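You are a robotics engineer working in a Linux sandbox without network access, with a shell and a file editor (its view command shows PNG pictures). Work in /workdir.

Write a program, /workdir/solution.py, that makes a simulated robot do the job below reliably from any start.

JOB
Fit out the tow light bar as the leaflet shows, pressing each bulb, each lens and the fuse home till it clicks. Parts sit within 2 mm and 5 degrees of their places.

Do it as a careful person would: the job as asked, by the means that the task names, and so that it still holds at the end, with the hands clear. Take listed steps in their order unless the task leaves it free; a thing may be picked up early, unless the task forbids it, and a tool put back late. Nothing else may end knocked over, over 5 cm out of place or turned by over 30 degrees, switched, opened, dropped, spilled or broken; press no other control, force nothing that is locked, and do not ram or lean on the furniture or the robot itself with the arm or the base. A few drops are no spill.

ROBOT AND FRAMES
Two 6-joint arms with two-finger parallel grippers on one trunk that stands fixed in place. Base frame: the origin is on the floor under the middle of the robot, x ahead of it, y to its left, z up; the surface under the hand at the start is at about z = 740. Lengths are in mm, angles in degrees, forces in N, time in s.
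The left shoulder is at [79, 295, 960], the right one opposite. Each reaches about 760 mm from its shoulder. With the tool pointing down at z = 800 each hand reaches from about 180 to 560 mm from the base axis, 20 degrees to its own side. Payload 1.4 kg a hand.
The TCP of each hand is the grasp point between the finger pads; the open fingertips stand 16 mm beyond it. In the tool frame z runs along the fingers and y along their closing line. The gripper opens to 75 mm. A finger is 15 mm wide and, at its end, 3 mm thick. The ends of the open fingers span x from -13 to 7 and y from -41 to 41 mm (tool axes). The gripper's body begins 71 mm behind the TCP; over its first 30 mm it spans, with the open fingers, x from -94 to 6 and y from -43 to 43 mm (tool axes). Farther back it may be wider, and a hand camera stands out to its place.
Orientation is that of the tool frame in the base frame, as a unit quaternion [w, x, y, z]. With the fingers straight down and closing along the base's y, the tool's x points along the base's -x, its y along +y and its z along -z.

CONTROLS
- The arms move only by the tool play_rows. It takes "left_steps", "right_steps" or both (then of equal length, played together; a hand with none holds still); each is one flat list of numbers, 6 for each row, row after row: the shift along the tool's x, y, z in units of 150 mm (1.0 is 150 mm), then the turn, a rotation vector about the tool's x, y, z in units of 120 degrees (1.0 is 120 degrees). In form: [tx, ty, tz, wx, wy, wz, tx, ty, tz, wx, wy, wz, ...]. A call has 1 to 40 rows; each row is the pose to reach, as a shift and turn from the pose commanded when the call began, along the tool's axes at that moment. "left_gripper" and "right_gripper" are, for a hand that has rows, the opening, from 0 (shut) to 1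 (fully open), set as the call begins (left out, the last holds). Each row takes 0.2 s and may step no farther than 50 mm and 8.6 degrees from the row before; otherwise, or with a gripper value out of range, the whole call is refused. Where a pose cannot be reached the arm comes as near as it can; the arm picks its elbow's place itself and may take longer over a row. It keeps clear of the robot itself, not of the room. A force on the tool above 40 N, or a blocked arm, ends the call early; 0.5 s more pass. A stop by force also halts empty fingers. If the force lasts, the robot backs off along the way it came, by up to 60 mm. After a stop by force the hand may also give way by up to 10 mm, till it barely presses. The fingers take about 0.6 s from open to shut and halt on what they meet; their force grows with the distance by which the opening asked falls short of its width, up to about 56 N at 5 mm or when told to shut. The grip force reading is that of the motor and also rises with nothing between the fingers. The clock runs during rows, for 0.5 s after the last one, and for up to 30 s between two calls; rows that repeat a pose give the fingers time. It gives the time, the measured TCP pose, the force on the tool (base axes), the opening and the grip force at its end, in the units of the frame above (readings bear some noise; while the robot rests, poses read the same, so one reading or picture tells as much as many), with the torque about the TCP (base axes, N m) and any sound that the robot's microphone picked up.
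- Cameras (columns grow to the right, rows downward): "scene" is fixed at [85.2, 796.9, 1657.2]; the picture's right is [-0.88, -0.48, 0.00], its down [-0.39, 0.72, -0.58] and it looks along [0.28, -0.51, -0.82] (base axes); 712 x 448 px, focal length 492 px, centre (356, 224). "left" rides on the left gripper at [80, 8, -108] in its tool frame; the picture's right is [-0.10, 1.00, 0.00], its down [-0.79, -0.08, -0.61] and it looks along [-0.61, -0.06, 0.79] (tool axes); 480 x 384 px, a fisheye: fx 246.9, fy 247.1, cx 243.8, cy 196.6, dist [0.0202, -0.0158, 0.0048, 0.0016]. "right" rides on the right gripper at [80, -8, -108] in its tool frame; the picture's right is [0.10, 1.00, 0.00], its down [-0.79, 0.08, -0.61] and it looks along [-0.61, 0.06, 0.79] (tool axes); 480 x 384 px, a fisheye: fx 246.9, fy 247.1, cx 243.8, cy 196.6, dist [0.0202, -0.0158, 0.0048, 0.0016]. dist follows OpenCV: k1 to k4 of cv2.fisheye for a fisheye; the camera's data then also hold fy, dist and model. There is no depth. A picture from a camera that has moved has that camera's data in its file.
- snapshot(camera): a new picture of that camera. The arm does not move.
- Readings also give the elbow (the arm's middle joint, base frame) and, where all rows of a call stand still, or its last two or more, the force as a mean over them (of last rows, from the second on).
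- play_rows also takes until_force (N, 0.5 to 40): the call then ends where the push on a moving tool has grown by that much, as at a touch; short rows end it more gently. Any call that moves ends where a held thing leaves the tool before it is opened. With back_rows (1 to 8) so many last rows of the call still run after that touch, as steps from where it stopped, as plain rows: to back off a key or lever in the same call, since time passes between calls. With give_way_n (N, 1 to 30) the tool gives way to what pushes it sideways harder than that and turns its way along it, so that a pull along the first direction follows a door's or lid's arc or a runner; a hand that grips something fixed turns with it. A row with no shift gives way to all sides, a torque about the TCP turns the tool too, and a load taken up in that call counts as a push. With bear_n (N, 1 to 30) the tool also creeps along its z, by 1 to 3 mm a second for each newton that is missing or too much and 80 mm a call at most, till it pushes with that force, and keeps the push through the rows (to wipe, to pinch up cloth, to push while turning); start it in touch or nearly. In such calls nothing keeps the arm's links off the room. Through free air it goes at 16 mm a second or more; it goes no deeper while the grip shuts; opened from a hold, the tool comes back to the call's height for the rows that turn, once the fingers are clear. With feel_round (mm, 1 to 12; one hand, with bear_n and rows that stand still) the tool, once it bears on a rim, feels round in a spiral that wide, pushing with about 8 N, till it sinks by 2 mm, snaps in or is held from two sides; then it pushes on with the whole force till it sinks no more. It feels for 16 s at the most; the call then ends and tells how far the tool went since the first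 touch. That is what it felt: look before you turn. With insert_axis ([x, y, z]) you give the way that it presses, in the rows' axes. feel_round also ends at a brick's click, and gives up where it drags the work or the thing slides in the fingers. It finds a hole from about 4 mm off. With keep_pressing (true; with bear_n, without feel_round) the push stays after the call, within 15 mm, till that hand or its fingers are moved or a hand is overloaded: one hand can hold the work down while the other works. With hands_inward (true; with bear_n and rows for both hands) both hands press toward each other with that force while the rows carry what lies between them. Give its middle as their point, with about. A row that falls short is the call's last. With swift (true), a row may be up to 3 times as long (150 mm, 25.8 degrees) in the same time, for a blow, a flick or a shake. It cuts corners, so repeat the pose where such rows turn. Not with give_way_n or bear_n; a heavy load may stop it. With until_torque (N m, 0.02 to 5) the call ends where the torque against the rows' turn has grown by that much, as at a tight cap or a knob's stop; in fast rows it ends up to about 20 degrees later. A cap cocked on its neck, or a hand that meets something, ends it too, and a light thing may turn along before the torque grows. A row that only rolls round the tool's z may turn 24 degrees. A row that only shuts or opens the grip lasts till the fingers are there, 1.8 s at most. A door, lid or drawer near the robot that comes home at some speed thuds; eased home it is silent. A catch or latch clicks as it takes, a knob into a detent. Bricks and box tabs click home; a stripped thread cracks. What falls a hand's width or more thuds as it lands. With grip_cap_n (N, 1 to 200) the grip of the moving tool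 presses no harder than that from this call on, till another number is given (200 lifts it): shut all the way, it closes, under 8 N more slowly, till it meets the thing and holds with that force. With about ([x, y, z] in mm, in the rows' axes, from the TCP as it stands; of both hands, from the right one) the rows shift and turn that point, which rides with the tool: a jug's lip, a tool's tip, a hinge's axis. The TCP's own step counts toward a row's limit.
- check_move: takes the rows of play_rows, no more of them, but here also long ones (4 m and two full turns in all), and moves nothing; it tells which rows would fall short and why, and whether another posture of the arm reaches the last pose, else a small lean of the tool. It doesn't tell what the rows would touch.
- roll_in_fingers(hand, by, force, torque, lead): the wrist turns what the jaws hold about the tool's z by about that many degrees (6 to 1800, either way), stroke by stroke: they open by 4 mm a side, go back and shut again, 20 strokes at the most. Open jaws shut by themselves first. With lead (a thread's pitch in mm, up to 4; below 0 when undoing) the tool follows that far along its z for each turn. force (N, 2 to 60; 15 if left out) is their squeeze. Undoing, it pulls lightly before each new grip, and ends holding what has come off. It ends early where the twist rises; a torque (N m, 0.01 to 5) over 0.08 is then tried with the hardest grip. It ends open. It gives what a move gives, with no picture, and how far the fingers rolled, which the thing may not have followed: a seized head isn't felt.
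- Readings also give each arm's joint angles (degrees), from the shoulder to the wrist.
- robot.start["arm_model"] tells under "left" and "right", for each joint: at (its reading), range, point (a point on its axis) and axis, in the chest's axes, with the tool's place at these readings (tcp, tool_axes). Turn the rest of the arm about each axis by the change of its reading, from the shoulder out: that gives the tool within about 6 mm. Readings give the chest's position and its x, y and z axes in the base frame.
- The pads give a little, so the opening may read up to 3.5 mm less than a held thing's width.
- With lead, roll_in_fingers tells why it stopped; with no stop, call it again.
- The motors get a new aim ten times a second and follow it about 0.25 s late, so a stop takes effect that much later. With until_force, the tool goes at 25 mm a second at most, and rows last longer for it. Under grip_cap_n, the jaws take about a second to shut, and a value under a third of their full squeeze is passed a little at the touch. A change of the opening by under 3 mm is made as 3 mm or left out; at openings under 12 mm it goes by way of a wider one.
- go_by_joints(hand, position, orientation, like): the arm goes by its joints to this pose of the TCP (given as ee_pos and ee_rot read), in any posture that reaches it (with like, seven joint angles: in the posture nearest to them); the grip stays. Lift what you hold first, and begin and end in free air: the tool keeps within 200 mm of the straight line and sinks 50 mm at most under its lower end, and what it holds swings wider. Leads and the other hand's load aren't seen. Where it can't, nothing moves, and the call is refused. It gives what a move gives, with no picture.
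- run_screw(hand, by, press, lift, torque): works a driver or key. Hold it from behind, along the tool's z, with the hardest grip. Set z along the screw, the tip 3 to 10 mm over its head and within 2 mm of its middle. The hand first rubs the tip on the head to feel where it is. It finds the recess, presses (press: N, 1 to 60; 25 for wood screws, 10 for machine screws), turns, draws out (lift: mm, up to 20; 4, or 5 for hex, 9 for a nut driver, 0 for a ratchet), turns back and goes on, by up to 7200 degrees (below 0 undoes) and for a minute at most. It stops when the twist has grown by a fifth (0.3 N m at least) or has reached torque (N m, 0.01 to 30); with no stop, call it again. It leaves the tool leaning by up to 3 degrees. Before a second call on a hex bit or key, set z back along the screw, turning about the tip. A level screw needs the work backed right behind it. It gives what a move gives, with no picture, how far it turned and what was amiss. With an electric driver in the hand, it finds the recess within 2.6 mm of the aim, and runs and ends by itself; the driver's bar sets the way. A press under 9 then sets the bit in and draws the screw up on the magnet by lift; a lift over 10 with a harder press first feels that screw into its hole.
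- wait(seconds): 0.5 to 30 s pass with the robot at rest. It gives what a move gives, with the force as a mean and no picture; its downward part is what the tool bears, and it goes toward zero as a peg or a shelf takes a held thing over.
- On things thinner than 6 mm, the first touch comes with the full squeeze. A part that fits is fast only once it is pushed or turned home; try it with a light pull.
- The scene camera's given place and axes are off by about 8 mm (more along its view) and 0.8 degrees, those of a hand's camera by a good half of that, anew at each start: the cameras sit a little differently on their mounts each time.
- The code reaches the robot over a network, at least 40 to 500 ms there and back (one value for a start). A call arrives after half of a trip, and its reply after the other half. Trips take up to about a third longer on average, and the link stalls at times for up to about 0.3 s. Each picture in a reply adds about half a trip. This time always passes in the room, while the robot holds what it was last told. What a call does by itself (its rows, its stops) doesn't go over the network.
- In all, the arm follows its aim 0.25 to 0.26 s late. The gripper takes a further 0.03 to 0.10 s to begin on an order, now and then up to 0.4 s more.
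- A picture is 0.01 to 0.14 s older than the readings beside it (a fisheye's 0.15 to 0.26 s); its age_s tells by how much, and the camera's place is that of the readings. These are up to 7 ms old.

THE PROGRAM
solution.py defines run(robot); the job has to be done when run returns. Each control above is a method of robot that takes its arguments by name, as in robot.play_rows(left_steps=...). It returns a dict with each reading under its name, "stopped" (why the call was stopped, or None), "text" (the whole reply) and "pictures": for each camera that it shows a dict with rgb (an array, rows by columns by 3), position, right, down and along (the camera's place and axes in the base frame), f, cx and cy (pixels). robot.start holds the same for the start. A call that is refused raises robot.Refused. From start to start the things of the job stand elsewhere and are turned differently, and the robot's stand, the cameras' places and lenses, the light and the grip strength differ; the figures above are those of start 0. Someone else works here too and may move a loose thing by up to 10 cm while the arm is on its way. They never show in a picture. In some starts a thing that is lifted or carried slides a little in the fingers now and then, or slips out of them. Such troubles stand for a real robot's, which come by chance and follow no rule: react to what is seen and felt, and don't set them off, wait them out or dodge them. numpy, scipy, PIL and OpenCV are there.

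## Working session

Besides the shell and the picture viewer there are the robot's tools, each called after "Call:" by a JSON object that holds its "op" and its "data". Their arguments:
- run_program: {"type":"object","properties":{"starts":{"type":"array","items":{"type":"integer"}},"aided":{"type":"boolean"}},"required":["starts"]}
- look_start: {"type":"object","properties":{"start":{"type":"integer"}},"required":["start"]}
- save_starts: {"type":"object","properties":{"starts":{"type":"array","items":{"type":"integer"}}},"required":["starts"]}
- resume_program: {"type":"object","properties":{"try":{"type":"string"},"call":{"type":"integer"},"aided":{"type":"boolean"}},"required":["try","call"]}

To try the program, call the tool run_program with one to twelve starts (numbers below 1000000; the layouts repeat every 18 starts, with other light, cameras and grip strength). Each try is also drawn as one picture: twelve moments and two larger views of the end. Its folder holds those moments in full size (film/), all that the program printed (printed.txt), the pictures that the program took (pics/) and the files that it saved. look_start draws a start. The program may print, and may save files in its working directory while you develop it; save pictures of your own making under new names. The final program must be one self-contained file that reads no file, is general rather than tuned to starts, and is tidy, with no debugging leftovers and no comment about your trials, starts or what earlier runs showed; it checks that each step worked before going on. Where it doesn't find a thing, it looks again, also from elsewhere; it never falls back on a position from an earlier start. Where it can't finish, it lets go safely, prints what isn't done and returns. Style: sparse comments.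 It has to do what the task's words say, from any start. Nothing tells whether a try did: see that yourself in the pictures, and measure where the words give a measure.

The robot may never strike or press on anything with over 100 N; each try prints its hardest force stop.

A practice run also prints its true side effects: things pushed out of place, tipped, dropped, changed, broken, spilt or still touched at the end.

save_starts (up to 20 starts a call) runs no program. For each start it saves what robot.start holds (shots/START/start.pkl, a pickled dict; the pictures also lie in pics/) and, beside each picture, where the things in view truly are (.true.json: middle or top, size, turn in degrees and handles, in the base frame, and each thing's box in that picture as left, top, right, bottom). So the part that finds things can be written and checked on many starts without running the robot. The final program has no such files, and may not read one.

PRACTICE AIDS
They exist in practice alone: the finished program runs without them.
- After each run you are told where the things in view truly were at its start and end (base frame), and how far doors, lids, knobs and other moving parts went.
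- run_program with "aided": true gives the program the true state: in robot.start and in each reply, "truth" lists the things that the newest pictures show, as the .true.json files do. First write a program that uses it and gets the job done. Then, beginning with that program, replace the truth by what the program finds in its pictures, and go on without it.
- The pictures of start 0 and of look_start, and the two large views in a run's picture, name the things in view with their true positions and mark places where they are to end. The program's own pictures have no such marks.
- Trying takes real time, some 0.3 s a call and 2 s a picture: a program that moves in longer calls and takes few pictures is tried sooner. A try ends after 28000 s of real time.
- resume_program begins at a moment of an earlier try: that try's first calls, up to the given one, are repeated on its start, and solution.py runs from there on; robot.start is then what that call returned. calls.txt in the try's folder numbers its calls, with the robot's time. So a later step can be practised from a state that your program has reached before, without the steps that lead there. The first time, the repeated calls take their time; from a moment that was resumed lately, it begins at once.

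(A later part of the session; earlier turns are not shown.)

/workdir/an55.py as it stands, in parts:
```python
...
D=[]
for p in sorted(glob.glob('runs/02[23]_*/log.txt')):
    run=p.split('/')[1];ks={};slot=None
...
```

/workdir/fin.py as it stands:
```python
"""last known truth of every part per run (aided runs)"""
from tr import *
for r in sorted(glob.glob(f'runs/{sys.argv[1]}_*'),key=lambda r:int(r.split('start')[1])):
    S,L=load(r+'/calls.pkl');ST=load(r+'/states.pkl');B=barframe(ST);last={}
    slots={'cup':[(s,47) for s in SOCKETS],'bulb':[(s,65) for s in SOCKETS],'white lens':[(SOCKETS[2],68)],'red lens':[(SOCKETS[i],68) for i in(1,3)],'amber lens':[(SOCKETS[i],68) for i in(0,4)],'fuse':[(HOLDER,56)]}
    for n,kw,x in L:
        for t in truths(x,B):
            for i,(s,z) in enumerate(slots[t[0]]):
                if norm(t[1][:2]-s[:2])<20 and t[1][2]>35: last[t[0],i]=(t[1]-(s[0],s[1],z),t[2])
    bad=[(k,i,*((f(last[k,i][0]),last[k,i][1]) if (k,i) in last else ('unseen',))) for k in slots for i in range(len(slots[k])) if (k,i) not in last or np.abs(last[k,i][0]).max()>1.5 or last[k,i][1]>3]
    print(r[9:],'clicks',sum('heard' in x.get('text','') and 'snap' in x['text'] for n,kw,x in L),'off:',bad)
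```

Call:
{"op": "run_program", "data": {"starts": [200,201,202,203,204,205,206,207,208,209,210,211], "aided": true}}

```text
start 200: the program ran to its end; ended at 1474 s after 786 calls; force stops 0; side effects: none; picture: runs/033_start200/film.png
truly, at the start (base frame, mm): reflector cup middle [302.0, 140.0, 748.0], turned 113.0 degrees; reflector cup middle [323.0, 393.0, 748.0], turned 40.0 degrees; reflector cup middle [285.0, -217.0, 748.0], turned -139.0 degrees; reflector cup middle [632.0, 475.0, 748.0], turned -122.0 degrees; reflector cup middle [380.0, -300.0, 748.0], turned 81.0 degrees; push-in bulb middle [400.0, 16.0, 751.0], turned -119.0 degrees; amber beehive lens middle [482.0, -462.0, 768.0], turned -180.0 degrees; push-in bulb middle [343.0, 6.0, 751.0], turned 122.0 degrees; red beehive lens middle [606.0, 338.0, 768.0], turned -179.0 degrees; push-in bulb middle [299.0, -128.0, 751.0], turned -115.0 degrees; white beehive lens middle [385.0, -211.0, 768.0], turned -81.0 degrees; push-in bulb middle [289.0, -365.0, 751.0], turned -135.0 degrees; red beehive lens middle [636.0, -304.0, 768.0], turned -59.0 degrees; push-in bulb middle [567.0, -5.0, 751.0], turned -26.0 degrees; amber beehive lens middle [274.0, 217.0, 768.0], turned -7.0 degrees; green fuse middle [594.0, -128.0, 744.0], turned 129.0 degrees
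truly, at the end (base frame, mm): amber beehive lens middle [510.0, -135.0, 809.0], turned -136.0 degrees; red beehive lens middle [510.0, 120.0, 809.0], turned 166.0 degrees; white beehive lens middle [510.0, 35.0, 809.0], turned -66.0 degrees; red beehive lens middle [510.0, -50.0, 809.0], turned -24.0 degrees; amber beehive lens middle [510.0, 205.0, 809.0], turned 23.0 degrees; green fuse middle [510.0, -210.0, 797.0], turned 90.0 degrees
All parts are fitted.

start 201: the program ran to its end; ended at 1635 s after 816 calls; force stops 0; side effects: none; picture: runs/033_start201/film.png
truly, at the start (base frame, mm): reflector cup middle [422.0, 424.0, 748.0], turned -14.0 degrees; reflector cup middle [583.0, 368.0, 748.0], turned -35.0 degrees; reflector cup middle [581.0, -160.0, 748.0], turned 175.0 degrees; reflector cup middle [589.0, 199.0, 748.0], turned -44.0 degrees; reflector cup middle [610.0, -367.0, 748.0], turned -135.0 degrees; push-in bulb middle [592.0, 315.0, 751.0], turned 85.0 degrees; amber beehive lens middle [416.0, -314.0, 768.0], turned 61.0 degrees; push-in bulb middle [359.0, 287.0, 751.0], turned 128.0 degrees; red beehive lens middle [200.0, 203.0, 768.0], turned 90.0 degrees; push-in bulb middle [284.0, -14.0, 751.0], turned -179.0 degrees; white beehive lens middle [590.0, -535.0, 768.0], turned 160.0 degrees; push-in bulb middle [346.0, -185.0, 751.0], turned -2.0 degrees; red beehive lens middle [574.0, 32.0, 768.0], turned 65.0 degrees; push-in bulb middle [288.0, -126.0, 751.0], turned -125.0 degrees; amber beehive lens middle [433.0, 246.0, 768.0], turned 137.0 degrees; green fuse middle [357.0, -234.0, 744.0], turned 11.0 degrees
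truly, at the end (base frame, mm): amber beehive lens middle [510.0, -185.0, 809.0], turned 76.0 degrees; red beehive lens middle [510.0, 70.0, 809.0], turned -1.0 degrees; white beehive lens middle [510.0, -15.0, 809.0], turned -141.0 degrees; red beehive lens middle [510.0, -100.0, 809.0], turned -11.0 degrees; amber beehive lens middle [510.0, 155.0, 809.0], turned 123.0 degrees; green fuse middle [510.0, -260.0, 797.0], turned 90.0 degrees
All parts are fitted.

start 202: the program ran to its end; ended at 1719 s after 860 calls; force stops 0; side effects: none; picture: runs/033_start202/film.png
truly, at the start (base frame, mm): reflector cup middle [590.0, 261.0, 748.0], turned 26.0 degrees; reflector cup middle [226.0, 335.0, 748.0], turned -3.0 degrees; reflector cup middle [559.0, -602.0, 748.0], turned -105.0 degrees; reflector cup middle [505.0, 261.0, 748.0], turned 133.0 degrees; reflector cup middle [618.0, -343.0, 748.0], turned 136.0 degrees; push-in bulb middle [357.0, 296.0, 751.0], turned -51.0 degrees; amber beehive lens middle [482.0, -383.0, 768.0], turned -11.0 degrees; push-in bulb middle [427.0, 123.0, 751.0], turned -97.0 degrees; red beehive lens middle [284.0, -149.0, 768.0], turned -130.0 degrees; push-in bulb middle [344.0, 136.0, 751.0], turned 93.0 degrees; white beehive lens middle [282.0, -264.0, 768.0], turned 21.0 degrees; push-in bulb middle [434.0, -131.0, 751.0], turned 93.0 degrees; red beehive lens middle [411.0, -304.0, 768.0], turned -80.0 degrees; push-in bulb middle [444.0, -69.0, 751.0], turned -95.0 degrees; amber beehive lens middle [341.0, 224.0, 768.0], turned 148.0 degrees; green fuse middle [296.0, -363.0, 744.0], turned -29.0 degrees
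truly, at the end (base frame, mm): reflector cup middle [510.0, -235.0, 788.0], turned 12.0 degrees; amber beehive lens middle [510.0, -235.0, 809.0], turned 65.0 degrees; red beehive lens middle [510.0, 20.0, 809.0], turned -100.0 degrees; white beehive lens middle [510.0, -65.0, 809.0], turned 57.0 degrees; push-in bulb middle [510.0, -235.0, 806.0], turned 129.0 degrees; red beehive lens middle [510.0, -150.0, 809.0], turned -64.0 degrees; amber beehive lens middle [510.0, 105.0, 809.0], turned 134.0 degrees; green fuse middle [510.0, -310.0, 797.0], turned 90.0 degrees
All parts are fitted.

start 203: the program ran to its end; ended at 1940 s after 961 calls; force stops 0; side effects: none; picture: runs/033_start203/film.png
truly, at the start (base frame, mm): reflector cup middle [301.0, 120.0, 748.0], turned -136.0 degrees; reflector cup middle [250.0, 298.0, 748.0], turned 86.0 degrees; reflector cup middle [319.0, -305.0, 748.0], turned 146.0 degrees; reflector cup middle [626.0, 257.0, 748.0], turned 90.0 degrees; reflector cup middle [323.0, -214.0, 748.0], turned 75.0 degrees; push-in bulb middle [258.0, 202.0, 751.0], turned 50.0 degrees; amber beehive lens middle [417.0, -480.0, 768.0], turned -15.0 degrees; push-in bulb middle [422.0, 118.0, 751.0], turned -74.0 degrees; red beehive lens middle [306.0, -115.0, 768.0], turned -8.0 degrees; push-in bulb middle [442.0, -332.0, 751.0], turned 121.0 degrees; white beehive lens middle [396.0, -401.0, 768.0], turned -9.0 degrees; push-in bulb middle [563.0, -134.0, 751.0], turned -108.0 degrees; red beehive lens middle [576.0, -431.0, 768.0], turned 80.0 degrees; push-in bulb middle [436.0, 43.0, 751.0], turned 113.0 degrees; amber beehive lens middle [452.0, 352.0, 768.0], turned -156.0 degrees; green fuse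 middle [586.0, -201.0, 744.0], turned -1.0 degrees
truly, at the end (base frame, mm): reflector cup middle [509.0, -235.0, 788.0], turned 11.0 degrees; amber beehive lens middle [510.0, -235.0, 809.0], turned 13.0 degrees; red beehive lens middle [510.0, 20.0, 809.0], turned 22.0 degrees; white beehive lens middle [510.0, -65.0, 809.0], turned 37.0 degrees; push-in bulb middle [510.0, -235.0, 806.0], turned 162.0 degrees; red beehive lens middle [510.0, -150.0, 809.0], turned 109.0 degrees; amber beehive lens middle [510.0, 105.0, 809.0], turned 174.0 degrees; green fuse middle [510.0, -310.0, 797.0], turned 90.0 degrees
All parts are fitted.

start 204: the program ran to its end; ended at 1421 s after 770 calls; force stops 0; side effects: none; picture: runs/033_start204/film.png
truly, at the start (base frame, mm): reflector cup middle [314.0, 269.0, 748.0], turned -140.0 degrees; reflector cup middle [602.0, 434.0, 748.0], turned 167.0 degrees; reflector cup middle [563.0, -367.0, 748.0], turned -9.0 degrees; reflector cup middle [464.0, 410.0, 748.0], turned 28.0 degrees; reflector cup middle [626.0, -280.0, 748.0], turned -21.0 degrees; push-in bulb middle [307.0, 50.0, 751.0], turned 121.0 degrees; amber beehive lens middle [342.0, -186.0, 768.0], turned 171.0 degrees; push-in bulb middle [353.0, 84.0, 751.0], turned 178.0 degrees; red beehive lens middle [523.0, 259.0, 768.0], turned 21.0 degrees; push-in bulb middle [313.0, -31.0, 751.0], turned 47.0 degrees; white beehive lens middle [299.0, -272.0, 768.0], turned 162.0 degrees; push-in bulb middle [302.0, 203.0, 751.0], turned 117.0 degrees; red beehive lens middle [657.0, -456.0, 768.0], turned -63.0 degrees; push-in bulb middle [629.0, -1.0, 751.0], turned 33.0 degrees; amber beehive lens middle [614.0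, 246.0, 768.0], turned -67.0 degrees; green fuse middle [367.0, -90.0, 744.0], turned 140.0 degrees
truly, at the end (base frame, mm): amber beehive lens middle [560.0, -185.0, 809.0], turned 171.0 degrees; red beehive lens middle [560.0, 70.0, 809.0], turned -8.0 degrees; white beehive lens middle [560.0, -15.0, 809.0], turned -152.0 degrees; red beehive lens middle [560.0, -100.0, 809.0], turned -34.0 degrees; amber beehive lens middle [560.0, 155.0, 809.0], turned -95.0 degrees; green fuse middle [560.0, -260.0, 798.0], turned 90.0 degrees
All parts are fitted.

start 205: the program ran to its end; ended at 1667 s after 952 calls; force stops 0; side effects: none; picture: runs/033_start205/film.png
truly, at the start (base frame, mm): reflector cup middle [588.0, 252.0, 748.0], turned -57.0 degrees; reflector cup middle [335.0, 139.0, 748.0], turned 87.0 degrees; reflector cup middle [273.0, -473.0, 748.0], turned -152.0 degrees; reflector cup middle [292.0, 320.0, 748.0], turned -57.0 degrees; reflector cup middle [444.0, -447.0, 748.0], turned 87.0 degrees; push-in bulb middle [354.0, -75.0, 751.0], turned 104.0 degrees; amber beehive lens middle [243.0, -346.0, 768.0], turned 68.0 degrees; push-in bulb middle [250.0, 26.0, 751.0], turned -59.0 degrees; red beehive lens middle [578.0, 40.0, 768.0], turned 125.0 degrees; push-in bulb middle [267.0, -129.0, 751.0], turned -148.0 degrees; white beehive lens middle [351.0, -407.0, 768.0], turned 96.0 degrees; push-in bulb middle [259.0, -69.0, 751.0], turned -52.0 degrees; red beehive lens middle [606.0, -413.0, 768.0], turned -37.0 degrees; push-in bulb middle [407.0, -249.0, 751.0], turned 120.0 degrees; amber beehive lens middle [415.0, 203.0, 768.0], turned 152.0 degrees; green fuse middle [314.0, 25.0, 744.0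], turned -13.0 degrees
truly, at the end (base frame, mm): amber beehive lens middle [510.0, -185.0, 809.0], turned 158.0 degrees; red beehive lens middle [510.0, 70.0, 809.0], turned 86.0 degrees; white beehive lens middle [510.0, -15.0, 809.0], turned 142.0 degrees; red beehive lens middle [510.0, -100.0, 809.0], turned 8.0 degrees; amber beehive lens middle [510.0, 155.0, 809.0], turned 150.0 degrees; green fuse middle [510.0, -260.0, 797.0], turned 90.0 degrees
All parts are fitted.

start 206: the program ran to its end; ended at 1548 s after 817 calls; force stops 0; side effects: none; picture: runs/033_start206/film.png
truly, at the start (base frame, mm): reflector cup middle [612.0, 418.0, 748.0], turned -75.0 degrees; reflector cup middle [389.0, 368.0, 748.0], turned -67.0 degrees; reflector cup middle [687.0, -168.0, 748.0], turned -158.0 degrees; reflector cup middle [624.0, 570.0, 748.0], turned -71.0 degrees; reflector cup middle [532.0, -360.0, 748.0], turned -35.0 degrees; push-in bulb middle [622.0, 106.0, 751.0], turned 66.0 degrees; amber beehive lens middle [423.0, -336.0, 768.0], turned -1.0 degrees; push-in bulb middle [485.0, 33.0, 751.0], turned 115.0 degrees; red beehive lens middle [467.0, 345.0, 768.0], turned -88.0 degrees; push-in bulb middle [363.0, 52.0, 751.0], turned 146.0 degrees; white beehive lens middle [376.0, -190.0, 768.0], turned -66.0 degrees; push-in bulb middle [640.0, 309.0, 751.0], turned 34.0 degrees; red beehive lens middle [340.0, 197.0, 768.0], turned -72.0 degrees; push-in bulb middle [519.0, -225.0, 751.0], turned -142.0 degrees; amber beehive lens middle [371.0, 522.0, 768.0], turned 93.0 degrees; green fuse middle [336.0, -21.0, 744.0], turned -74.0 degrees
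truly, at the end (base frame, mm): amber beehive lens middle [560.0, -35.0, 809.0], turned 21.0 degrees; red beehive lens middle [560.0, 50.0, 809.0], turned -117.0 degrees; white beehive lens middle [560.0, 135.0, 809.0], turned -20.0 degrees; red beehive lens middle [560.0, 220.0, 809.0], turned -72.0 degrees; amber beehive lens middle [560.0, 305.0, 809.0], turned 63.0 degrees; green fuse middle [560.0, -110.0, 797.0], turned 90.0 degrees
All parts are fitted.

start 207: the program ran to its end; ended at 1744 s after 875 calls; force stops 1, the hardest at 40 N; side effects: none; picture: runs/033_start207/film.png
truly, at the start (base frame, mm): reflector cup middle [336.0, 501.0, 748.0], turned 96.0 degrees; reflector cup middle [398.0, 377.0, 748.0], turned 148.0 degrees; reflector cup middle [503.0, -269.0, 748.0], turned 52.0 degrees; reflector cup middle [623.0, 543.0, 748.0], turned 37.0 degrees; reflector cup middle [685.0, -355.0, 748.0], turned 7.0 degrees; push-in bulb middle [492.0, 44.0, 751.0], turned -48.0 degrees; amber beehive lens middle [267.0, -218.0, 768.0], turned 85.0 degrees; push-in bulb middle [392.0, 133.0, 751.0], turned 25.0 degrees; red beehive lens middle [612.0, 395.0, 768.0], turned 24.0 degrees; push-in bulb middle [398.0, 269.0, 751.0], turned -176.0 degrees; white beehive lens middle [398.0, -306.0, 768.0], turned 163.0 degrees; push-in bulb middle [349.0, -167.0, 751.0], turned 135.0 degrees; red beehive lens middle [455.0, -181.0, 768.0], turned 8.0 degrees; push-in bulb middle [602.0, -242.0, 751.0], turned 13.0 degrees; amber beehive lens middle [292.0, 199.0, 768.0], turned -144.0 degrees; green fuse middle [331.0, -49.0, 744.0], turned -61.0 degrees
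truly, at the end (base frame, mm): amber beehive lens middle [560.0, 255.0, 809.0], turned 162.0 degrees; red beehive lens middle [560.0, 170.0, 809.0], turned -4.0 degrees; white beehive lens middle [560.0, 85.0, 809.0], turned -158.0 degrees; red beehive lens middle [560.0, 0.0, 809.0], turned 22.0 degrees; amber beehive lens middle [560.0, -85.0, 809.0], turned 172.0 degrees; green fuse middle [560.0, -160.0, 797.0], turned 90.0 degrees
All parts are fitted.

start 208: the program ran to its end; ended at 1386 s after 837 calls; force stops 0; side effects: none; picture: runs/033_start208/film.png
truly, at the start (base frame, mm): reflector cup middle [663.0, 480.0, 748.0], turned -118.0 degrees; reflector cup middle [517.0, 601.0, 748.0], turned 6.0 degrees; reflector cup middle [427.0, -243.0, 748.0], turned -81.0 degrees; reflector cup middle [286.0, 483.0, 748.0], turned -115.0 degrees; reflector cup middle [685.0, -177.0, 748.0], turned 137.0 degrees; push-in bulb middle [435.0, 451.0, 751.0], turned -57.0 degrees; amber beehive lens middle [589.0, -313.0, 768.0], turned 42.0 degrees; push-in bulb middle [311.0, 59.0, 751.0], turned -152.0 degrees; red beehive lens middle [312.0, 226.0, 768.0], turned -61.0 degrees; push-in bulb middle [392.0, -154.0, 751.0], turned -170.0 degrees; white beehive lens middle [308.0, -242.0, 768.0], turned -101.0 degrees; push-in bulb middle [243.0, 102.0, 751.0], turned 123.0 degrees; red beehive lens middle [488.0, -175.0, 768.0], turned -178.0 degrees; push-in bulb middle [383.0, 361.0, 751.0], turned -87.0 degrees; amber beehive lens middle [526.0, 404.0, 768.0], turned -122.0 degrees; green fuse middle [299.0, -63.0, 744.0], turned 150.0 degrees
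truly, at the end (base frame, mm): amber beehive lens middle [510.0, -35.0, 809.0], turned 73.0 degrees; red beehive lens middle [510.0, 220.0, 809.0], turned -45.0 degrees; white beehive lens middle [510.0, 135.0, 809.0], turned -77.0 degrees; red beehive lens middle [510.0, 50.0, 809.0], turned 152.0 degrees; amber beehive lens middle [510.0, 305.0, 809.0], turned 173.0 degrees; green fuse middle [510.0, -110.0, 797.0], turned 90.0 degrees
truly, parts that move: card box lid flap turns from 90 (shut) to 0 (open) degrees: 0 at the start, 0 to 0 on the way, 0 at the end
All parts are fitted.

start 209: the program ran to its end; ended at 1450 s after 844 calls; force stops 0; side effects: none; picture: runs/033_start209/film.png
truly, at the start (base frame, mm): reflector cup middle [509.0, 115.0, 748.0], turned 9.0 degrees; reflector cup middle [296.0, 0.0, 748.0], turned -87.0 degrees; reflector cup middle [380.0, -562.0, 748.0], turned -29.0 degrees; reflector cup middle [391.0, 161.0, 748.0], turned -113.0 degrees; reflector cup middle [479.0, -624.0, 748.0], turned -82.0 degrees; push-in bulb middle [258.0, -311.0, 751.0], turned -158.0 degrees; amber beehive lens middle [257.0, -478.0, 768.0], turned 123.0 degrees; push-in bulb middle [411.0, -3.0, 751.0], turned -148.0 degrees; red beehive lens middle [276.0, -156.0, 768.0], turned -90.0 degrees; push-in bulb middle [587.0, -175.0, 751.0], turned -26.0 degrees; white beehive lens middle [487.0, -475.0, 768.0], turned 80.0 degrees; push-in bulb middle [416.0, -372.0, 751.0], turned 147.0 degrees; red beehive lens middle [704.0, -466.0, 768.0], turned -62.0 degrees; push-in bulb middle [255.0, -253.0, 751.0], turned 173.0 degrees; amber beehive lens middle [512.0, 200.0, 768.0], turned 119.0 degrees; green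 fuse middle [354.0, -148.0, 744.0], turned -85.0 degrees
truly, at the end (base frame, mm): reflector cup middle [510.0, -335.0, 788.0], turned 1.0 degrees; amber beehive lens middle [510.0, -335.0, 809.0], turned -161.0 degrees; red beehive lens middle [510.0, -80.0, 809.0], turned -106.0 degrees; white beehive lens middle [510.0, -165.0, 809.0], turned 171.0 degrees; push-in bulb middle [510.0, -335.0, 806.0], turned -66.0 degrees; red beehive lens middle [510.0, -250.0, 809.0], turned -62.0 degrees; amber beehive lens middle [510.0, 5.0, 809.0], turned 102.0 degrees; green fuse middle [510.0, -410.0, 797.0], turned 90.0 degrees; scrap tray middle [422.0, 865.0, 755.0], turned -90.0 degrees
All parts are fitted.

start 210: the program ran to its end; ended at 1430 s after 838 calls; force stops 0; side effects: none; picture: runs/033_start210/film.png
truly, at the start (base frame, mm): reflector cup middle [491.0, 408.0, 748.0], turned 21.0 degrees; reflector cup middle [322.0, 18.0, 748.0], turned -88.0 degrees; reflector cup middle [177.0, -196.0, 748.0], turned 18.0 degrees; reflector cup middle [585.0, 445.0, 748.0], turned 47.0 degrees; reflector cup middle [286.0, -159.0, 748.0], turned 25.0 degrees; push-in bulb middle [279.0, 169.0, 751.0], turned 95.0 degrees; amber beehive lens middle [704.0, -403.0, 768.0], turned 162.0 degrees; push-in bulb middle [440.0, -86.0, 751.0], turned 59.0 degrees; red beehive lens middle [312.0, 385.0, 768.0], turned 94.0 degrees; push-in bulb middle [294.0, -57.0, 751.0], turned 161.0 degrees; white beehive lens middle [345.0, -453.0, 768.0], turned 17.0 degrees; push-in bulb middle [208.0, 94.0, 751.0], turned -137.0 degrees; red beehive lens middle [514.0, -299.0, 768.0], turned -18.0 degrees; push-in bulb middle [289.0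, 243.0, 751.0], turned 136.0 degrees; amber beehive lens middle [610.0, 186.0, 768.0], turned -155.0 degrees; green fuse middle [419.0, -312.0, 744.0], turned 30.0 degrees
truly, at the end (base frame, mm): reflector cup middle [510.0, -135.0, 788.0], turned -131.0 degrees; amber beehive lens middle [510.0, -135.0, 809.0], turned -169.0 degrees; red beehive lens middle [510.0, 120.0, 809.0], turned 33.0 degrees; white beehive lens middle [510.0, 35.0, 809.0], turned 77.0 degrees; red beehive lens middle [510.0, -50.0, 809.0], turned 10.0 degrees; push-in bulb middle [510.0, -135.0, 806.0], turned 130.0 degrees; amber beehive lens middle [510.0, 205.0, 809.0], turned -154.0 degrees; green fuse middle [510.0, -210.0, 797.0], turned 90.0 degrees
All parts are fitted.

start 211: the program ran to its end; ended at 1371 s after 790 calls; force stops 0; side effects: none; picture: runs/033_start211/film.png
truly, at the start (base frame, mm): reflector cup middle [680.0, 345.0, 748.0], turned -139.0 degrees; reflector cup middle [360.0, 404.0, 748.0], turned -78.0 degrees; reflector cup middle [370.0, -255.0, 748.0], turned 179.0 degrees; reflector cup middle [269.0, 227.0, 748.0], turned 13.0 degrees; reflector cup middle [560.0, -473.0, 748.0], turned 160.0 degrees; push-in bulb middle [559.0, 292.0, 751.0], turned -164.0 degrees; amber beehive lens middle [454.0, -501.0, 768.0], turned 174.0 degrees; push-in bulb middle [342.0, -140.0, 751.0], turned -91.0 degrees; red beehive lens middle [590.0, 422.0, 768.0], turned -108.0 degrees; push-in bulb middle [334.0, 77.0, 751.0], turned -82.0 degrees; white beehive lens middle [677.0, -220.0, 768.0], turned -38.0 degrees; push-in bulb middle [360.0, 143.0, 751.0], turned -165.0 degrees; red beehive lens middle [442.0, -271.0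, 768.0], turned 154.0 degrees; push-in bulb middle [613.0, 91.0, 751.0], turned -158.0 degrees; amber beehive lens middle [451.0, 296.0, 768.0], turned 93.0 degrees; green fuse middle [553.0, -372.0, 744.0], turned 90.0 degrees
truly, at the end (base frame, mm): reflector cup middle [560.0, -185.0, 788.0], turned -170.0 degrees; amber beehive lens middle [560.0, -185.0, 809.0], turned -136.0 degrees; red beehive lens middle [560.0, 70.0, 809.0], turned -153.0 degrees; push-in bulb middle [560.0, -185.0, 806.0], turned -174.0 degrees; white beehive lens middle [560.0, -15.0, 809.0], turned 16.0 degrees; red beehive lens middle [560.0, -100.0, 809.0], turned 167.0 degrees; amber beehive lens middle [560.0, 155.0, 809.0], turned 73.0 degrees; green fuse middle [560.0, -260.0, 797.0], turned 90.0 degrees
All parts are fitted.
```

```bash
cd /workdir; grep -H TROUBLE runs/033_*/log.txt | sed 's#runs/033_start##; s#/log.txt##' | cut -c1-170; for s in $(seq 200 211); do python fin.py 033_start$s; done 2>&1 | cut -c1-250 | head -40
```

```text
202:540 TROUBLE the white lens is no longer there
203:680 TROUBLE the red lens is no longer there
204:557 TROUBLE the red lens is no longer there
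207:868 TROUBLE right arm: stopped in row 4 (right hand): the force on the tool passed its limit at 40 N (the readings are from after the stop); the commanded pose is now
210:112 TROUBLE the cup is not between the fingers as it should be
210:632 TROUBLE left arm: stopped in row 6 (left hand): the held thing left the tool; the commanded pose is now the measured one
210:633 TROUBLE lost the red lens
211:89 TROUBLE the fingers do not get round the part
```

```bash
cd /workdir && python fin.py 033 | cut -c1-220; python tr.py 033_start207 845 875 | cut -c1-170; grep -E "^8[5-7][0-9] " runs/033_start207/log.txt | grep -E "press|contact" | cut -c1-150;  python tr.py 033_start210 104 116 | cut -c1-170; python tr.py 033_start211 76 92 | cut -c1-170; grep -E "^(7[0-9]|8[0-9]) MOVE" runs/033_start211/log.txt
```

```text
start200 clicks 11 off: []
start201 clicks 11 off: []
start202 clicks 11 off: []
start203 clicks 11 off: []
start204 clicks 11 off: []
start205 clicks 11 off: []
start206 clicks 11 off: []
start207 clicks 11 off: []
start208 clicks 11 off: []
start209 clicks 11 off: []
start210 clicks 11 off: []
start211 clicks 11 off: []
845 r [-2.2 0.9 78.7] [-0.1 -0.3] true  [2 0 79] 2 F [0.5 -0.2 0.3] w 28.4   
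846 r [-4.2 0.2 76.1] [-0.0 -0.1] true  [-1 0 77] 2 F [0.0 0.1 -0.1] w 28.4   
847 r [-4.3 0.8 75.9] [0.1 0.0] true  [0 0 77] 2 F [-1.6 -0.1 0.6] w 28.4   
848 r [-3.5 0.7 74.0] [-0.0 0.2] true  [0 0 75] 2 F [-1.1 0.1 -0.1] w 28.4   
849 r [-0.6 1.5 71.8] [0.2 -0.7] true  [3 1 73] 2 F [0.0 -0.5 -0.8] w 28.4   
850 r [-2.8 0.0 67.7] [0.1 -0.1] true  [0 0 69] 2 F [0.1 0.0 -0.6] w 28.4   
851 r [-3.0 0.5 66.1] [-0.2 -0.1] true  [0 0 67] 1 F [-3.5 -0.6 1.8] w 28.4   
852 r [-3.0 0.0 65.4] [-0.2 -0.2] true  [0 0 67] 1 F [-3.3 -1.3 3.4] w 28.4   
853 r [-3.0 -0.1 64.2] [-0.1 -0.2] true  [0 0 66] 1 F [-5.4 -1.2 6.2] w 28.4   
854 snapshot held [0.1 -0.0 0.1] [0.0 -0.0 -0.0] | end [-2.9 -0.4 47.0] 6.20
855 r [-2.9 -0.8 64.9] [-0.2 -0.2] true  [0 0 66] 1 F [-0.8 0.9 1.8] w 28.4   
856 r [-2.7 -0.6 65.1] [-0.2 -0.3] true  [0 0 66] 1 F [-0.9 -1.1 0.0] w 40.3   
857 r [-14.0 -0.7 96.9]  true fus [0 0 66] 1 F [-0.2 0.0 -1.2] w 40.3   
858 r [-13.9 -2.5 144.1]  true fus [0 0 66] 1 F [0.8 0.4 -0.8] w 40.3   
859 r [-1.0 1.2 134.1]  true fus [0 0 66] 1 F [-0.8 0.3 0.2] w 60.4   
860 snapshot bar 99 0.69 [0.4 -1.0 0.2]
861 r [-2.2 -0.2 112.1]  true fus [0 0 66] 1 F [-2.4 -0.3 -0.8] w 60.4   
862 r [-0.2 -0.3 83.7]  true fus [0 0 66] 1 F [-1.2 -1.2 0.3] w 60.4   
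863 r [-0.6 0.1 82.5]  true fus [0 0 66] 1 F [0.0 0.6 -0.5] w 60.4   at [0.8 -0.1 -0.3]
864 r [-0.4 0.3 82.5]  true fus [0 0 66] 1 F [-0.4 0.2 0.8] w 28.4   contact right 20.00 [1.0 0.1 -0.3] 28.40
865 r [-1.6 0.5 76.8]  true fus [0 0 62] 1 F [0.3 1.1 6.0] w 28.4   
866 r [-1.9 1.2 75.0]  true fus [0 0 61] 1 F [0.1 -0.3 11.8] w 28.4   
867 r [-2.5 -0.3 73.1]  true fus [0 0 60] 1 F [-0.9 -0.1 14.3] w 28.4   
868 r [-0.1 0.2 72.9]  true fus [0 0 56] 1 F [1.2 0.7 1.9] w 28.4 SNAP 4 (right hand): the force on the to TROUBLE right arm: stopped in row 4 (rig
869 l [-370.5 466.7 224.7]  true amb [0 170 68] 0 F [-0.4 -0.2 0.2] w 4.6   
870 r [-0.2 0.2 72.7]  true fus [0 0 56] 1 F [0.8 0.5 1.3] w 28.4   
871 r [-1.4 -0.2 71.3]  true fus [0 0 56] 1 F [-0.1 0.0 -0.9] w 38.3   
872 r [-3.4 -0.1 93.7]  true fus [0 0 56] 1 F [0.1 -0.4 -0.6] w 38.3   
873 r [-4.1 -1.8 124.8]  true fus [0 0 56] 1 F [0.7 -0.7 -0.4] w 38.3   
874 r [-371.8 -655.6 226.4]  true fus [0 -245 56] 1 F [-0.1 -0.7 -0.5] w 38.3   
875 r [-371.8 -655.6 226.4]  true fus [0 -245 56] 1 F [-0.4 0.6 0.1] w 38.3   

858 pressing 1.17 right [15.8 37.3 -49.2 -58.5 -4.3 15.5]
864 contact right 20.00 [1.0 0.1 -0.3] 28.40
865  press 8.00 [-0.1 0.4 -6.0] [0.3 1.1 6.0] False
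866  press 12.00 [-0.4 1.1 -7.8] [0.1 -0.3 11.8] False
867  press 16.00 [-1.1 -0.4 -9.7] [-0.9 -0.1 14.3] False
104 l [-292.8 540.0 225.8]  true red [-198 350 27] 0 F [0.7 0.7 0.0] w 54.3   
105 l [-327.5 541.7 226.9]  true red [-198 350 27] 0 F [0.6 0.5 0.2] w 54.3   
106 r [-170.8 -42.3 98.2]  true cup [-188 -17 7] 0 F [0.7 1.2 -0.1] w 75.0   
107 r [-190.3 -18.9 91.9]  true cup [-188 -17 7] 0 F [-0.7 0.0 -0.4] w 75.0   
108 snapshot bar 172 0.56 [0.1 2.2 0.0] | hover 3.65 59.05 | take [1.0 -1.7 -1.8] 3.65 59.05
109 r [-189.6 -17.7 83.5]  true cup [-188 -17 7] 0 F [-0.3 0.0 -0.7] w 53.1   
110 r [-191.1 -19.8 50.5]  true bul [-216 -92 10] 79 F [0.3 0.2 0.2] w 53.1   
111 r [-190.7 -19.3 20.7]  true bul [-216 -92 10] 79 F [-0.3 -0.4 0.7] w 53.1   at [-0.4 -0.0 -0.5]
112 r [-191.9 -19.4 19.3]  true bul [-216 -92 10] 79 F [0.4 -0.2 1.0] w 0.0   width 0.00 | TROUBLE the cup is not betw
113 l [-327.3 541.6 226.9]  true red [-198 350 27] 0 F [-0.2 0.2 0.4] w 54.3   
114 r [-191.9 -19.4 19.3]  true bul [-216 -92 10] 79 F [0.0 -0.1 -0.5] w 0.0   
115 r [-191.8 -19.5 19.3]  true bul [-216 -92 10] 79 F [-0.2 0.3 1.4] w 9.9   
116 r [-192.4 -21.3 45.8]  true bul [-216 -92 10] 79 F [-0.2 1.3 -0.1] w 9.9   

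76 r [-39.7 -59.9 243.1]  true bul [-218 -125 10] 79 F [0.2 0.2 -0.3] w 74.9   
77 snapshot bar 276 0.68 [3.7 -0.2 1.9]
78 r [-120.8 29.2 125.7]  true bul [-226 92 10] 79 F [-0.6 0.3 0.3] w 74.9   
79 snapshot bar 169 0.69 [1.0 3.0 -0.1]
80 r [53.1 112.6 91.0]  true bul [53 106 10] 79 F [1.0 -0.7 0.7] w 74.9   
81 snapshot bar 56 0.37 [5.1 2.4 -1.4] | take [-0.9 -0.6 0.0] 3.80 13.51
82 r [55.5 109.5 73.1]  true bul [53 106 10] 79 F [0.4 0.0 -0.1] w 35.1   
83 r [55.8 112.3 53.6]  true bul [53 106 10] 79 F [-0.5 -0.6 0.7] w 35.1   
84 r [55.3 111.4 48.0]  true bul [53 106 10] 79 F [0.3 0.3 0.6] w 35.1   
85 r [59.0 114.8 28.1]  true bul [53 106 10] 79 F [-1.3 -2.3 0.3] w 35.1   
86 r [60.7 114.6 27.6]  true bul [53 106 10] 79 F [0.3 0.4 0.3] w 35.1   
87 r [60.8 114.8 27.9]  true bul [53 106 10] 79 F [1.6 0.7 0.8] w 35.1   
88 r [60.8 114.8 27.9]  true bul [53 106 10] 79 F [1.6 1.5 1.7] w 34.8   
89 r [60.8 114.8 27.9]  true bul [53 106 10] 79 F [2.5 0.4 1.8] w 34.8   at [6.3 3.1 8.7] | TROUBLE the fingers d
90 l [-365.7 575.7 219.1]  true cup [-200 419 7] 0 F [0.4 -0.9 0.7] w 74.9   
91 r [61.5 113.6 29.7]  true bul [53 106 10] 79 F [-3.5 -2.0 1.0] w 35.1   
92 r [62.1 114.6 28.6]  true bul [53 106 10] 79 F [0.8 1.3 0.3] w 45.0   

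73 MOVE bulb [55.6 113.0 12.4] right 59.36 [-195.0 260.0 12.5] 45.99
```

```bash
cd /workdir && grep -H "left the tool" runs/0[123]*/log.txt runs/026_*/printed.txt | sed 's#runs/##; s#/log.txt##' | cut -c1-90; python tr.py 033_start210 626 636 | cut -c1-170; cat x7.py
```

```text
018_start1:358 TROUBLE left arm: stopped in row 5 (left hand): the held thing left the too
018_start12:448 TROUBLE in recovery: right arm: stopped in row 4 (right hand): the held th
019_start7:780 TROUBLE right arm: stopped in row 5 (right hand): the held thing left the t
020_start9:91 TROUBLE right arm: stopped in row 11 (right hand): the held thing left the t
021_start19:366 TROUBLE left arm: stopped in row 5 (left hand): the held thing left the to
023_start34:517 TROUBLE right arm: stopped in row 5 (right hand): the held thing left the 
025_start19:74 TROUBLE right arm: stopped in row 4 (right hand): the held thing left the t
028_start10:366 TROUBLE right arm: stopped in row 6 (right hand): the held thing left the 
033_start210:632 TROUBLE left arm: stopped in row 6 (left hand): the held thing left the t
026_start40/printed.txt:Setback: right arm: stopped in row 6 (right hand): the held thing 
626 l [-200.6 348.6 24.8]  true red [-198 350 27] 0 F [0.1 -1.3 -0.2] w 61.2   at [-0.3 -0.1 -0.7]
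627 l [-198.0 350.0 28.8] [-0.3 0.3] true  [-199 350 28] 0 F [0.5 0.1 0.6] w 50.4   width 50.40
628 l [-199.5 350.2 49.9] [-0.3 0.6] true  [-200 350 49] 0 F [-0.2 0.1 -0.5] w 50.4   
629 l [-198.7 349.4 58.4] [-0.5 0.2] true  [-199 350 57] 0 F [0.3 0.6 -1.1] w 50.4   
630 snapshot held [0.1 0.1 0.0] [-0.0 0.1 -0.0]
631 l [-197.0 350.3 100.1] [-0.2 0.3] true  [-197 350 99] 0 F [-0.4 0.0 0.3] w 50.4   
632 l [-81.9 266.0 155.7] [-0.1 0.5] true  [-129 317 27] 0 F [-1.6 -0.3 0.2] w 24.3 SNAP 6 (left hand): the held thing left  TROUBLE left arm: stopped in row 6 (left
633 l [-82.3 264.9 155.9] [0.0 0.7] true  [-129 317 27] 0 F [-0.5 0.8 -0.4] w 0.0   TROUBLE lost the red lens
634 l [-85.4 265.1 151.5]  true red [-129 317 27] 0 F [0.5 -0.2 -0.2] w 0.0   
635 r [-340.6 -629.3 228.7]  true bul [0 -170 65] 0 F [-0.8 -0.7 -0.2] w 6.3   
636 l [-60.1 309.9 135.1]  true red [-129 317 27] 0 F [-0.7 -0.9 -0.3] w 74.7   

# experiment: in some starts, open the fingers in mid-carry now and then
_go = Job.go
SAB = dict(n=0)
def go(self, arm, q, opening=FULL_OPENING):
    if 'rnd' not in SAB:
        SAB['rnd'] = np.random.default_rng(int(abs(arm.robot.start['left_ee_pos'][0] * 10 + arm.robot.start['right_ee_pos'][1] * 70)))
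        SAB['on'] = SAB['rnd'].random() < SHARE
    rnd = SAB['rnd']
    if arm.load and SAB['on'] and SAB['n'] < 3 and rnd.random() < 0.17:
        SAB['n'] += 1
        self.park(self.other(arm))
        way = route(arm, self.scene, q, arm.opening)
        way = np.vstack([np.linspace(a, b, 10) for a, b in zip([arm.q] + way, way)])
        stop = rnd.integers(len(way) * 3 // 4)
        arm.follow(list(way[9:stop:10]) + [way[stop]])
        note("TROUBLE", "SABOTAGE", arm.load.kind.name, arm.foot)
        arm.grip(FULL_OPENING, 6)
        arm.grip(0, 6)
    _go(self, arm, q, opening)
Job.go = go
SHARE = 0.4
```

```bash
cd /workdir && cat src/a_geo.py; sed -n 30,90p src/e_model.py; cat src/i_survey.py; cat build.py
```

```text
"""Fits out the tow light bar: reflector cups, bulbs, lenses, fuse.

Lengths are in mm. Things are placed in the bar's frame: origin on the table
under the middle socket, x away from the robot, y to the left, z up.
"""
import copy
import itertools
import re
from dataclasses import dataclass, replace

import cv2
import numpy as np
from numpy.linalg import inv, norm
from scipy.spatial.transform import Rotation

DEG = np.pi / 180
UP = np.array([0.0, 0.0, 1.0])
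TABLE_Z = 740.0


# ---------------------------------------------------------------- geometry

def unit(v):
    return v / (norm(v, axis=-1, keepdims=True) + 1e-12)


def dot(a, b):
    return np.sum(a * b, axis=-1)


def wrap(angle):
    return (angle + np.pi) % (2 * np.pi) - np.pi


def rot(vector):
    vector = np.asarray(vector, float)
    return Rotation.from_rotvec(vector.reshape(-1, 3)).as_matrix().reshape(vector.shape + (3,))


def frame(R=np.eye(3), p=(0, 0, 0)):
    R, p = np.asarray(R, float), np.asarray(p, float)
    T = np.zeros(np.broadcast_shapes(R.shape[:-2], p.shape[:-1]) + (4, 4))
    T[..., :3, :3], T[..., :3, 3], T[..., 3, 3] = R, p, 1
    return T


def shift(x=0.0, y=0.0, z=0.0):
    return frame(p=(x, y, z))


def spin(angle):
    return frame(rot(np.multiply.outer(angle, UP)))


def twist(x):
    return frame(rot(x[..., 3:]), x[..., :3])


def untwist(T):
    turn = Rotation.from_matrix(T[..., :3, :3].reshape(-1, 3, 3)).as_rotvec()
    return np.concatenate([T[..., :3, 3], turn.reshape(T.shape[:-2] + (3,))], axis=-1)


def apply(T, points):
    return points @ np.swapaxes(T[..., :3, :3], -1, -2) + T[..., None, :3, 3]


def tool_axes(heading, tilt):
    """Fingers leaning from straight down toward the heading, closing level."""
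    heading, tilt = np.broadcast_arrays(heading, tilt)
    ahead = np.stack([np.cos(heading), np.sin(heading), 0 * heading], -1)
    z = ahead * np.sin(tilt)[..., None] - UP * np.cos(tilt)[..., None]
    y = np.cross(UP, ahead)
    return np.stack([np.cross(y, z), y, z], -1)


def circle(radius, n, z=0.0):
    a = np.linspace(0, 2 * np.pi, n, endpoint=False)
    return np.c_[radius * np.cos(a), radius * np.sin(a), np.full(n, z)]


def corners(xs, ys, zs):
    return np.array(list(itertools.product(xs, ys, zs)), float)


# -------------------------------------------------------------- kinematics

SHOULDER, UPPER_ARM, FOREARM, WRIST, TOOL_X, TOOL_Z = 20.0, 264.0, 252.25, 74.0, 44.0, 166.3
JOINT_LOW = np.array([-140, -25, -158, -99, -84, -115]) * DEG
JOINT_HIGH = np.array([140, 170, -8, 71, 84, 115]) * DEG
JOINT_STIFFNESS = np.array([80, 80, 80, 10, 10, 10]) * 1000.0


def chain(q):
    """Tool pose, joint points and joint axes, from the shoulder's upright axis."""
    swivel, side, roll = q[..., 0], q[..., 4, None], q[..., 5, None]
    out = np.stack([np.cos(swivel), np.sin(swivel), 0 * swivel], -1)
    left = np.cross(UP, out)
    slope = np.cumsum(q[..., 1:4], axis=-1)[..., None]
    links = np.cos(slope) * out[..., None, :] + np.sin(slope) * UP
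    shoulder = SHOULDER * out
    elbow = shoulder + UPPER_ARM * links[..., 0, :]
    wrist = elbow + FOREARM * links[..., 1, :]
    hub = wrist + WRIST * links[..., 2, :]
    hinge = np.cross(links[..., 2, :], left)
    z = np.cos(side) * links[..., 2, :] + np.sin(side) * left
    x = -np.cos(roll) * hinge - np.sin(roll) * np.cross(z, hinge)
    pose = frame(np.stack([x, np.cross(z, x), z], -1), hub + TOOL_X * x + TOOL_Z * z)
    points = np.stack([0 * out, shoulder, elbow, wrist, hub, hub], -2)
    axes = np.stack([0 * out + UP, -left, -left, -left, np.cross(links[..., 2, :], left), z], -2)
    return pose, points, axes


def joints_for(T):
    """Joint angles for tool poses; a pose out of reach gets a straight elbow."""
    x, z = T[..., :3, 0], T[..., :3, 2]
    hub = T[..., :3, 3] - TOOL_X * x - TOOL_Z * z
    swivel = np.arctan2(hub[..., 1], hub[..., 0])
    out = np.stack([np.cos(swivel), np.sin(swivel), 0 * swivel], -1)
    left = np.cross(UP, out)
    last = np.arctan2(z[..., 2], dot(z, out))
    last = wrap(last + np.pi / 2) - np.pi / 2
    hinge = -np.sin(last)[..., None] * out + np.cos(last)[..., None] * UP
    reach = dot(hub, out) - WRIST * np.cos(last) - SHOULDER
    rise = hub[..., 2] - WRIST * np.sin(last)
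    cosine = (reach ** 2 + rise ** 2 - UPPER_ARM ** 2 - FOREARM ** 2) / (2 * UPPER_ARM * FOREARM)
    bend = np.arccos(np.clip(cosine, -1, 1))
    first = np.arctan2(rise, reach) + np.arctan2(FOREARM * np.sin(bend), UPPER_ARM + FOREARM * np.cos(bend))
    side = np.arcsin(np.clip(dot(z, left), -1, 1))
    roll = np.arctan2(-dot(x, np.cross(z, hinge)), -dot(x, hinge))
    return np.stack([swivel, first, -bend, last - first + bend, side, roll], -1)


def joint_room(q):
    return np.minimum(q - JOINT_LOW, JOINT_HIGH - q).min(axis=-1)


def jacobian(q, point):
    _, points, axes = chain(q)
    return np.vstack([np.cross(axes, point - points).T, axes.T])


TUCKED = joints_for(frame(tool_axes(0.0, 10 * DEG), (300, 0, 10)))


def tucked(swivel):
    return np.r_[swivel, TUCKED[1:]]
        self.base = shift(joints[0, 0], joints[0, 1], joints[1, 2])
        picture = start["pictures"][side]
        axes = Rotation.from_matrix(np.c_[picture["right"], picture["down"], picture["along"]]).as_matrix()
        self.given_mount = inv(read_pose(start, side)) @ frame(axes, picture["position"])
        self.mount_known = False
        self.guess = shift(-550, 0, -TABLE_Z) @ self.base
        self.values = np.zeros(len(self.SIGMA))
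        self.sightings = []

    def placed(self, values=None):
        return self.guess @ twist((self.values if values is None else values)[..., :6])

    def mount(self, values=None):
        return twist((self.values if values is None else values)[..., 18:]) @ self.given_mount

    def errors(self, q, values=None):
        values = self.values if values is None else values
        return values[..., 6:12] + values[..., 12:18] * gravity_torques(*chain(q))

    def tool(self, q, values=None):
        return self.placed(values) @ chain(q + self.errors(q, values))[0]

    def joints(self, pose):
        """The joint readings at which the tool truly has this pose."""
        true = joints_for(inv(self.placed()) @ pose)
        return true - self.errors(true - self.errors(true))

    def jacobian(self, q, point):
        base = self.placed()
        local = jacobian(q + self.errors(q), (inv(base) @ np.r_[point, 1])[:3])
        return np.kron(np.eye(2), base[:3, :3]) @ local

    def robot_base(self):
        """The frame in which the robot reads its poses, as far as the tool's true place tells."""
        q = np.array([sighting[0] for sighting in self.sightings] or [TUCKED])
        return shift(*np.mean(self.tool(q) - self.base @ chain(q)[0], axis=0)[:3, 3])

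    def learn_mount(self, picture, opening):
        view, outline = View(picture, self.given_mount), finger_outline(opening)
        sigma = [4, 4, 4, 0.008, 0.008, 0.008]
        fits = [Fit([view], shift(*guess), lambda _, pose: seen_from(view.eye(pose), outline), sigma,
                    (8, 5, 3, 2, 1.5, 1.5), 5) for guess in corners((-4, 4), (-4, 4), (-4, 4))]
        best = max(fits, key=lambda fit: fit.hits)
        if best.share > 0.45:
            self.given_mount, self.mount_known = inv(best.pose) @ self.given_mount, True

    def learn(self, q, camera, information):
        play = self.jacobian(q, np.zeros(3)) * self.PLAY
        noise = 4 * inv(information + 1e-6 * np.eye(6)) + play @ play.T + np.diag([0.1] * 3 + [1e-6] * 3)
        self.sightings.append((q, inv(camera), np.linalg.cholesky(inv(noise)).T))
        qs, seen, whiten = (np.array(column) for column in zip(*self.sightings))
        probes = np.vstack([0 * self.SIGMA, np.diag(self.SIGMA * 1e-4)])
        for _ in range(4):
            values = (self.values + probes)[:, None]
            gap = untwist(self.tool(qs, values) @ self.mount(values) @ seen)
            misfit = np.einsum("nij,knj->kni", whiten, gap)
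            misfit /= np.sqrt(1 + np.sum(misfit[0] ** 2, axis=1, keepdims=True) / 40)
            slope = (misfit[1:] - misfit[0]).reshape(len(self.SIGMA), -1) * 1e4
            drift = self.values / np.maximum(self.SIGMA, 1e-9)
            step = np.linalg.solve(slope @ slope.T + np.eye(len(slope)), -slope @ misfit[0].ravel() - drift)
            self.values = self.values + step * self.SIGMA


def route(arm, scene, goal, opening):
    """Joint waypoints to the goal, drawing the arm in and up as far as is needed."""
    solids, balls = scene.obstacles() + [TABLE], arm.balls(opening)
    for share in (0, 0.2, 0.4, 0.7, 1):
        stops = [arm.q] + [q + share * (tucked(q[0]) - q) for q in (arm.q, goal)] + [goal]
        path = np.vstack([np.linspace(a, b, n) for a, b, n in zip(stops, stops[1:], (10, 50, 10))])
        gaps = np.minimum(room(arm.model.tool(path), balls, solids), room(arm.aim_at(path), balls, robot_body(np.eye(4))))
        if gaps.min() >= min(25, gaps[0] - 4, gaps[-1] - 4):
            break
    return stops[1:] if share else [goal]


class Lookouts:
    """Safe postures to take pictures from."""

    def __init__(self, arm, scene, random):
        low, high = (-70, 200, -110, -100, -35), (95, 640, 110, 100, 40)
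        swivel, reach, height, turn, tilt = random.uniform(low, high, (4000, 5)).T
        swivel = arm.outward * swivel * DEG
        places = np.c_[reach * np.cos(swivel), reach * np.sin(swivel), height]
        q = joints_for(frame(tool_axes(swivel + turn * DEG, tilt * DEG), places))
        q = q[(joint_room(q) > 8 * DEG) & (np.abs(q[:, 4]) < 30 * DEG)]
        tools = arm.model.tool(q)
        safe = room(tools, arm.balls(FULL_OPENING), scene.obstacles()) > 45
        self.q = q[safe & (tools[:, 1, 3] > TABLE_Y[0]) & (tools[:, 1, 3] < TABLE_Y[1])]
        self.cameras = arm.model.tool(self.q) @ arm.model.mount()
        self.solids = scene.furniture() + [solid for part in scene.fitted for solid in part.solids()]
        self.lens = View(arm.robot.start["pictures"][arm.side], arm.model.mount())
        cover_hand(self.lens, np.eye(4), FULL_OPENING)
        self.lens.free = cv2.erode(self.lens.free, np.ones((41, 41)), borderValue=0)

    def sight(self, points, cameras, solids=()):
        """How well each camera shows each point."""
        eyes = cameras[:, None, :3, 3]
        shown = self.lens.is_free(self.lens.pixels(apply(inv(cameras), points), self.lens.pose))
        for solid in solids:
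            near = solid.distance(points) < 130
            shown[:, near] &= ~solid.hides(eyes, points[near])
        return shown * sharpness(eyes, points)

    def for_bar(self, known):
        """A posture that shows much of the bar and differs from the known ones."""
        worth = self.sight(BAR_CREASES[::7, :3], self.cameras).clip(0, 1.2).sum(axis=1)
        novelty = np.min([norm((self.q - q) * (2, 1.5, 1, 1, 1.5, 0.6), axis=1) for q in known], axis=0)
        return self.q[np.argmax(np.minimum(worth, (0.55 if len(known) > 1 else 0.9) * worth.max()) * novelty)]

    def covering(self, points, views, most):
        """Postures that, with the views at hand, show each point about twice."""
        need = np.full(len(points), 1.2)
        for view in views:
            need -= self.sight(points, view.pose[None], self.solids)[0].clip(0, 0.6)
        gains, chosen = self.sight(points, self.cameras, self.solids).clip(0, 0.6), []
        for _ in range(most):
            worth = np.minimum(gains, need.clip(0)).sum(axis=1)
            best = np.argmax(worth)
            if worth[best] < 0.015 * len(points):
                break
            chosen.append(self.q[best])
            need = need - gains[best]
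            gains[norm(self.cameras[:, :3, 3] - self.cameras[best, :3, 3], axis=1) < 80] = 0
        return sorted(chosen, key=lambda q: q[0])
"""python build.py [tail.py]: concatenates src (+ an experiment tail) + dev logging; 'final' leaves logging out."""
import glob,sys,re
a=sys.argv[1:]
files=sorted(glob.glob('/workdir/src/[a-z]_*.py'))
s=''.join(open(f).read() for f in files)
if a!=['final']:
    for t in a: s+='\n\n'+open(t).read()
    s+=open('/workdir/devtail.py').read()
else:
    s=s.replace('def note(*words):\n    pass\n\n\n','')
    s=re.sub(r'(?m)^ *note\(.*\n','',s)
    assert 'note(' not in s
open('/workdir/solution.py','w').write(s)
compile(s,'solution.py','exec');print(len(s.splitlines()),'lines')
```

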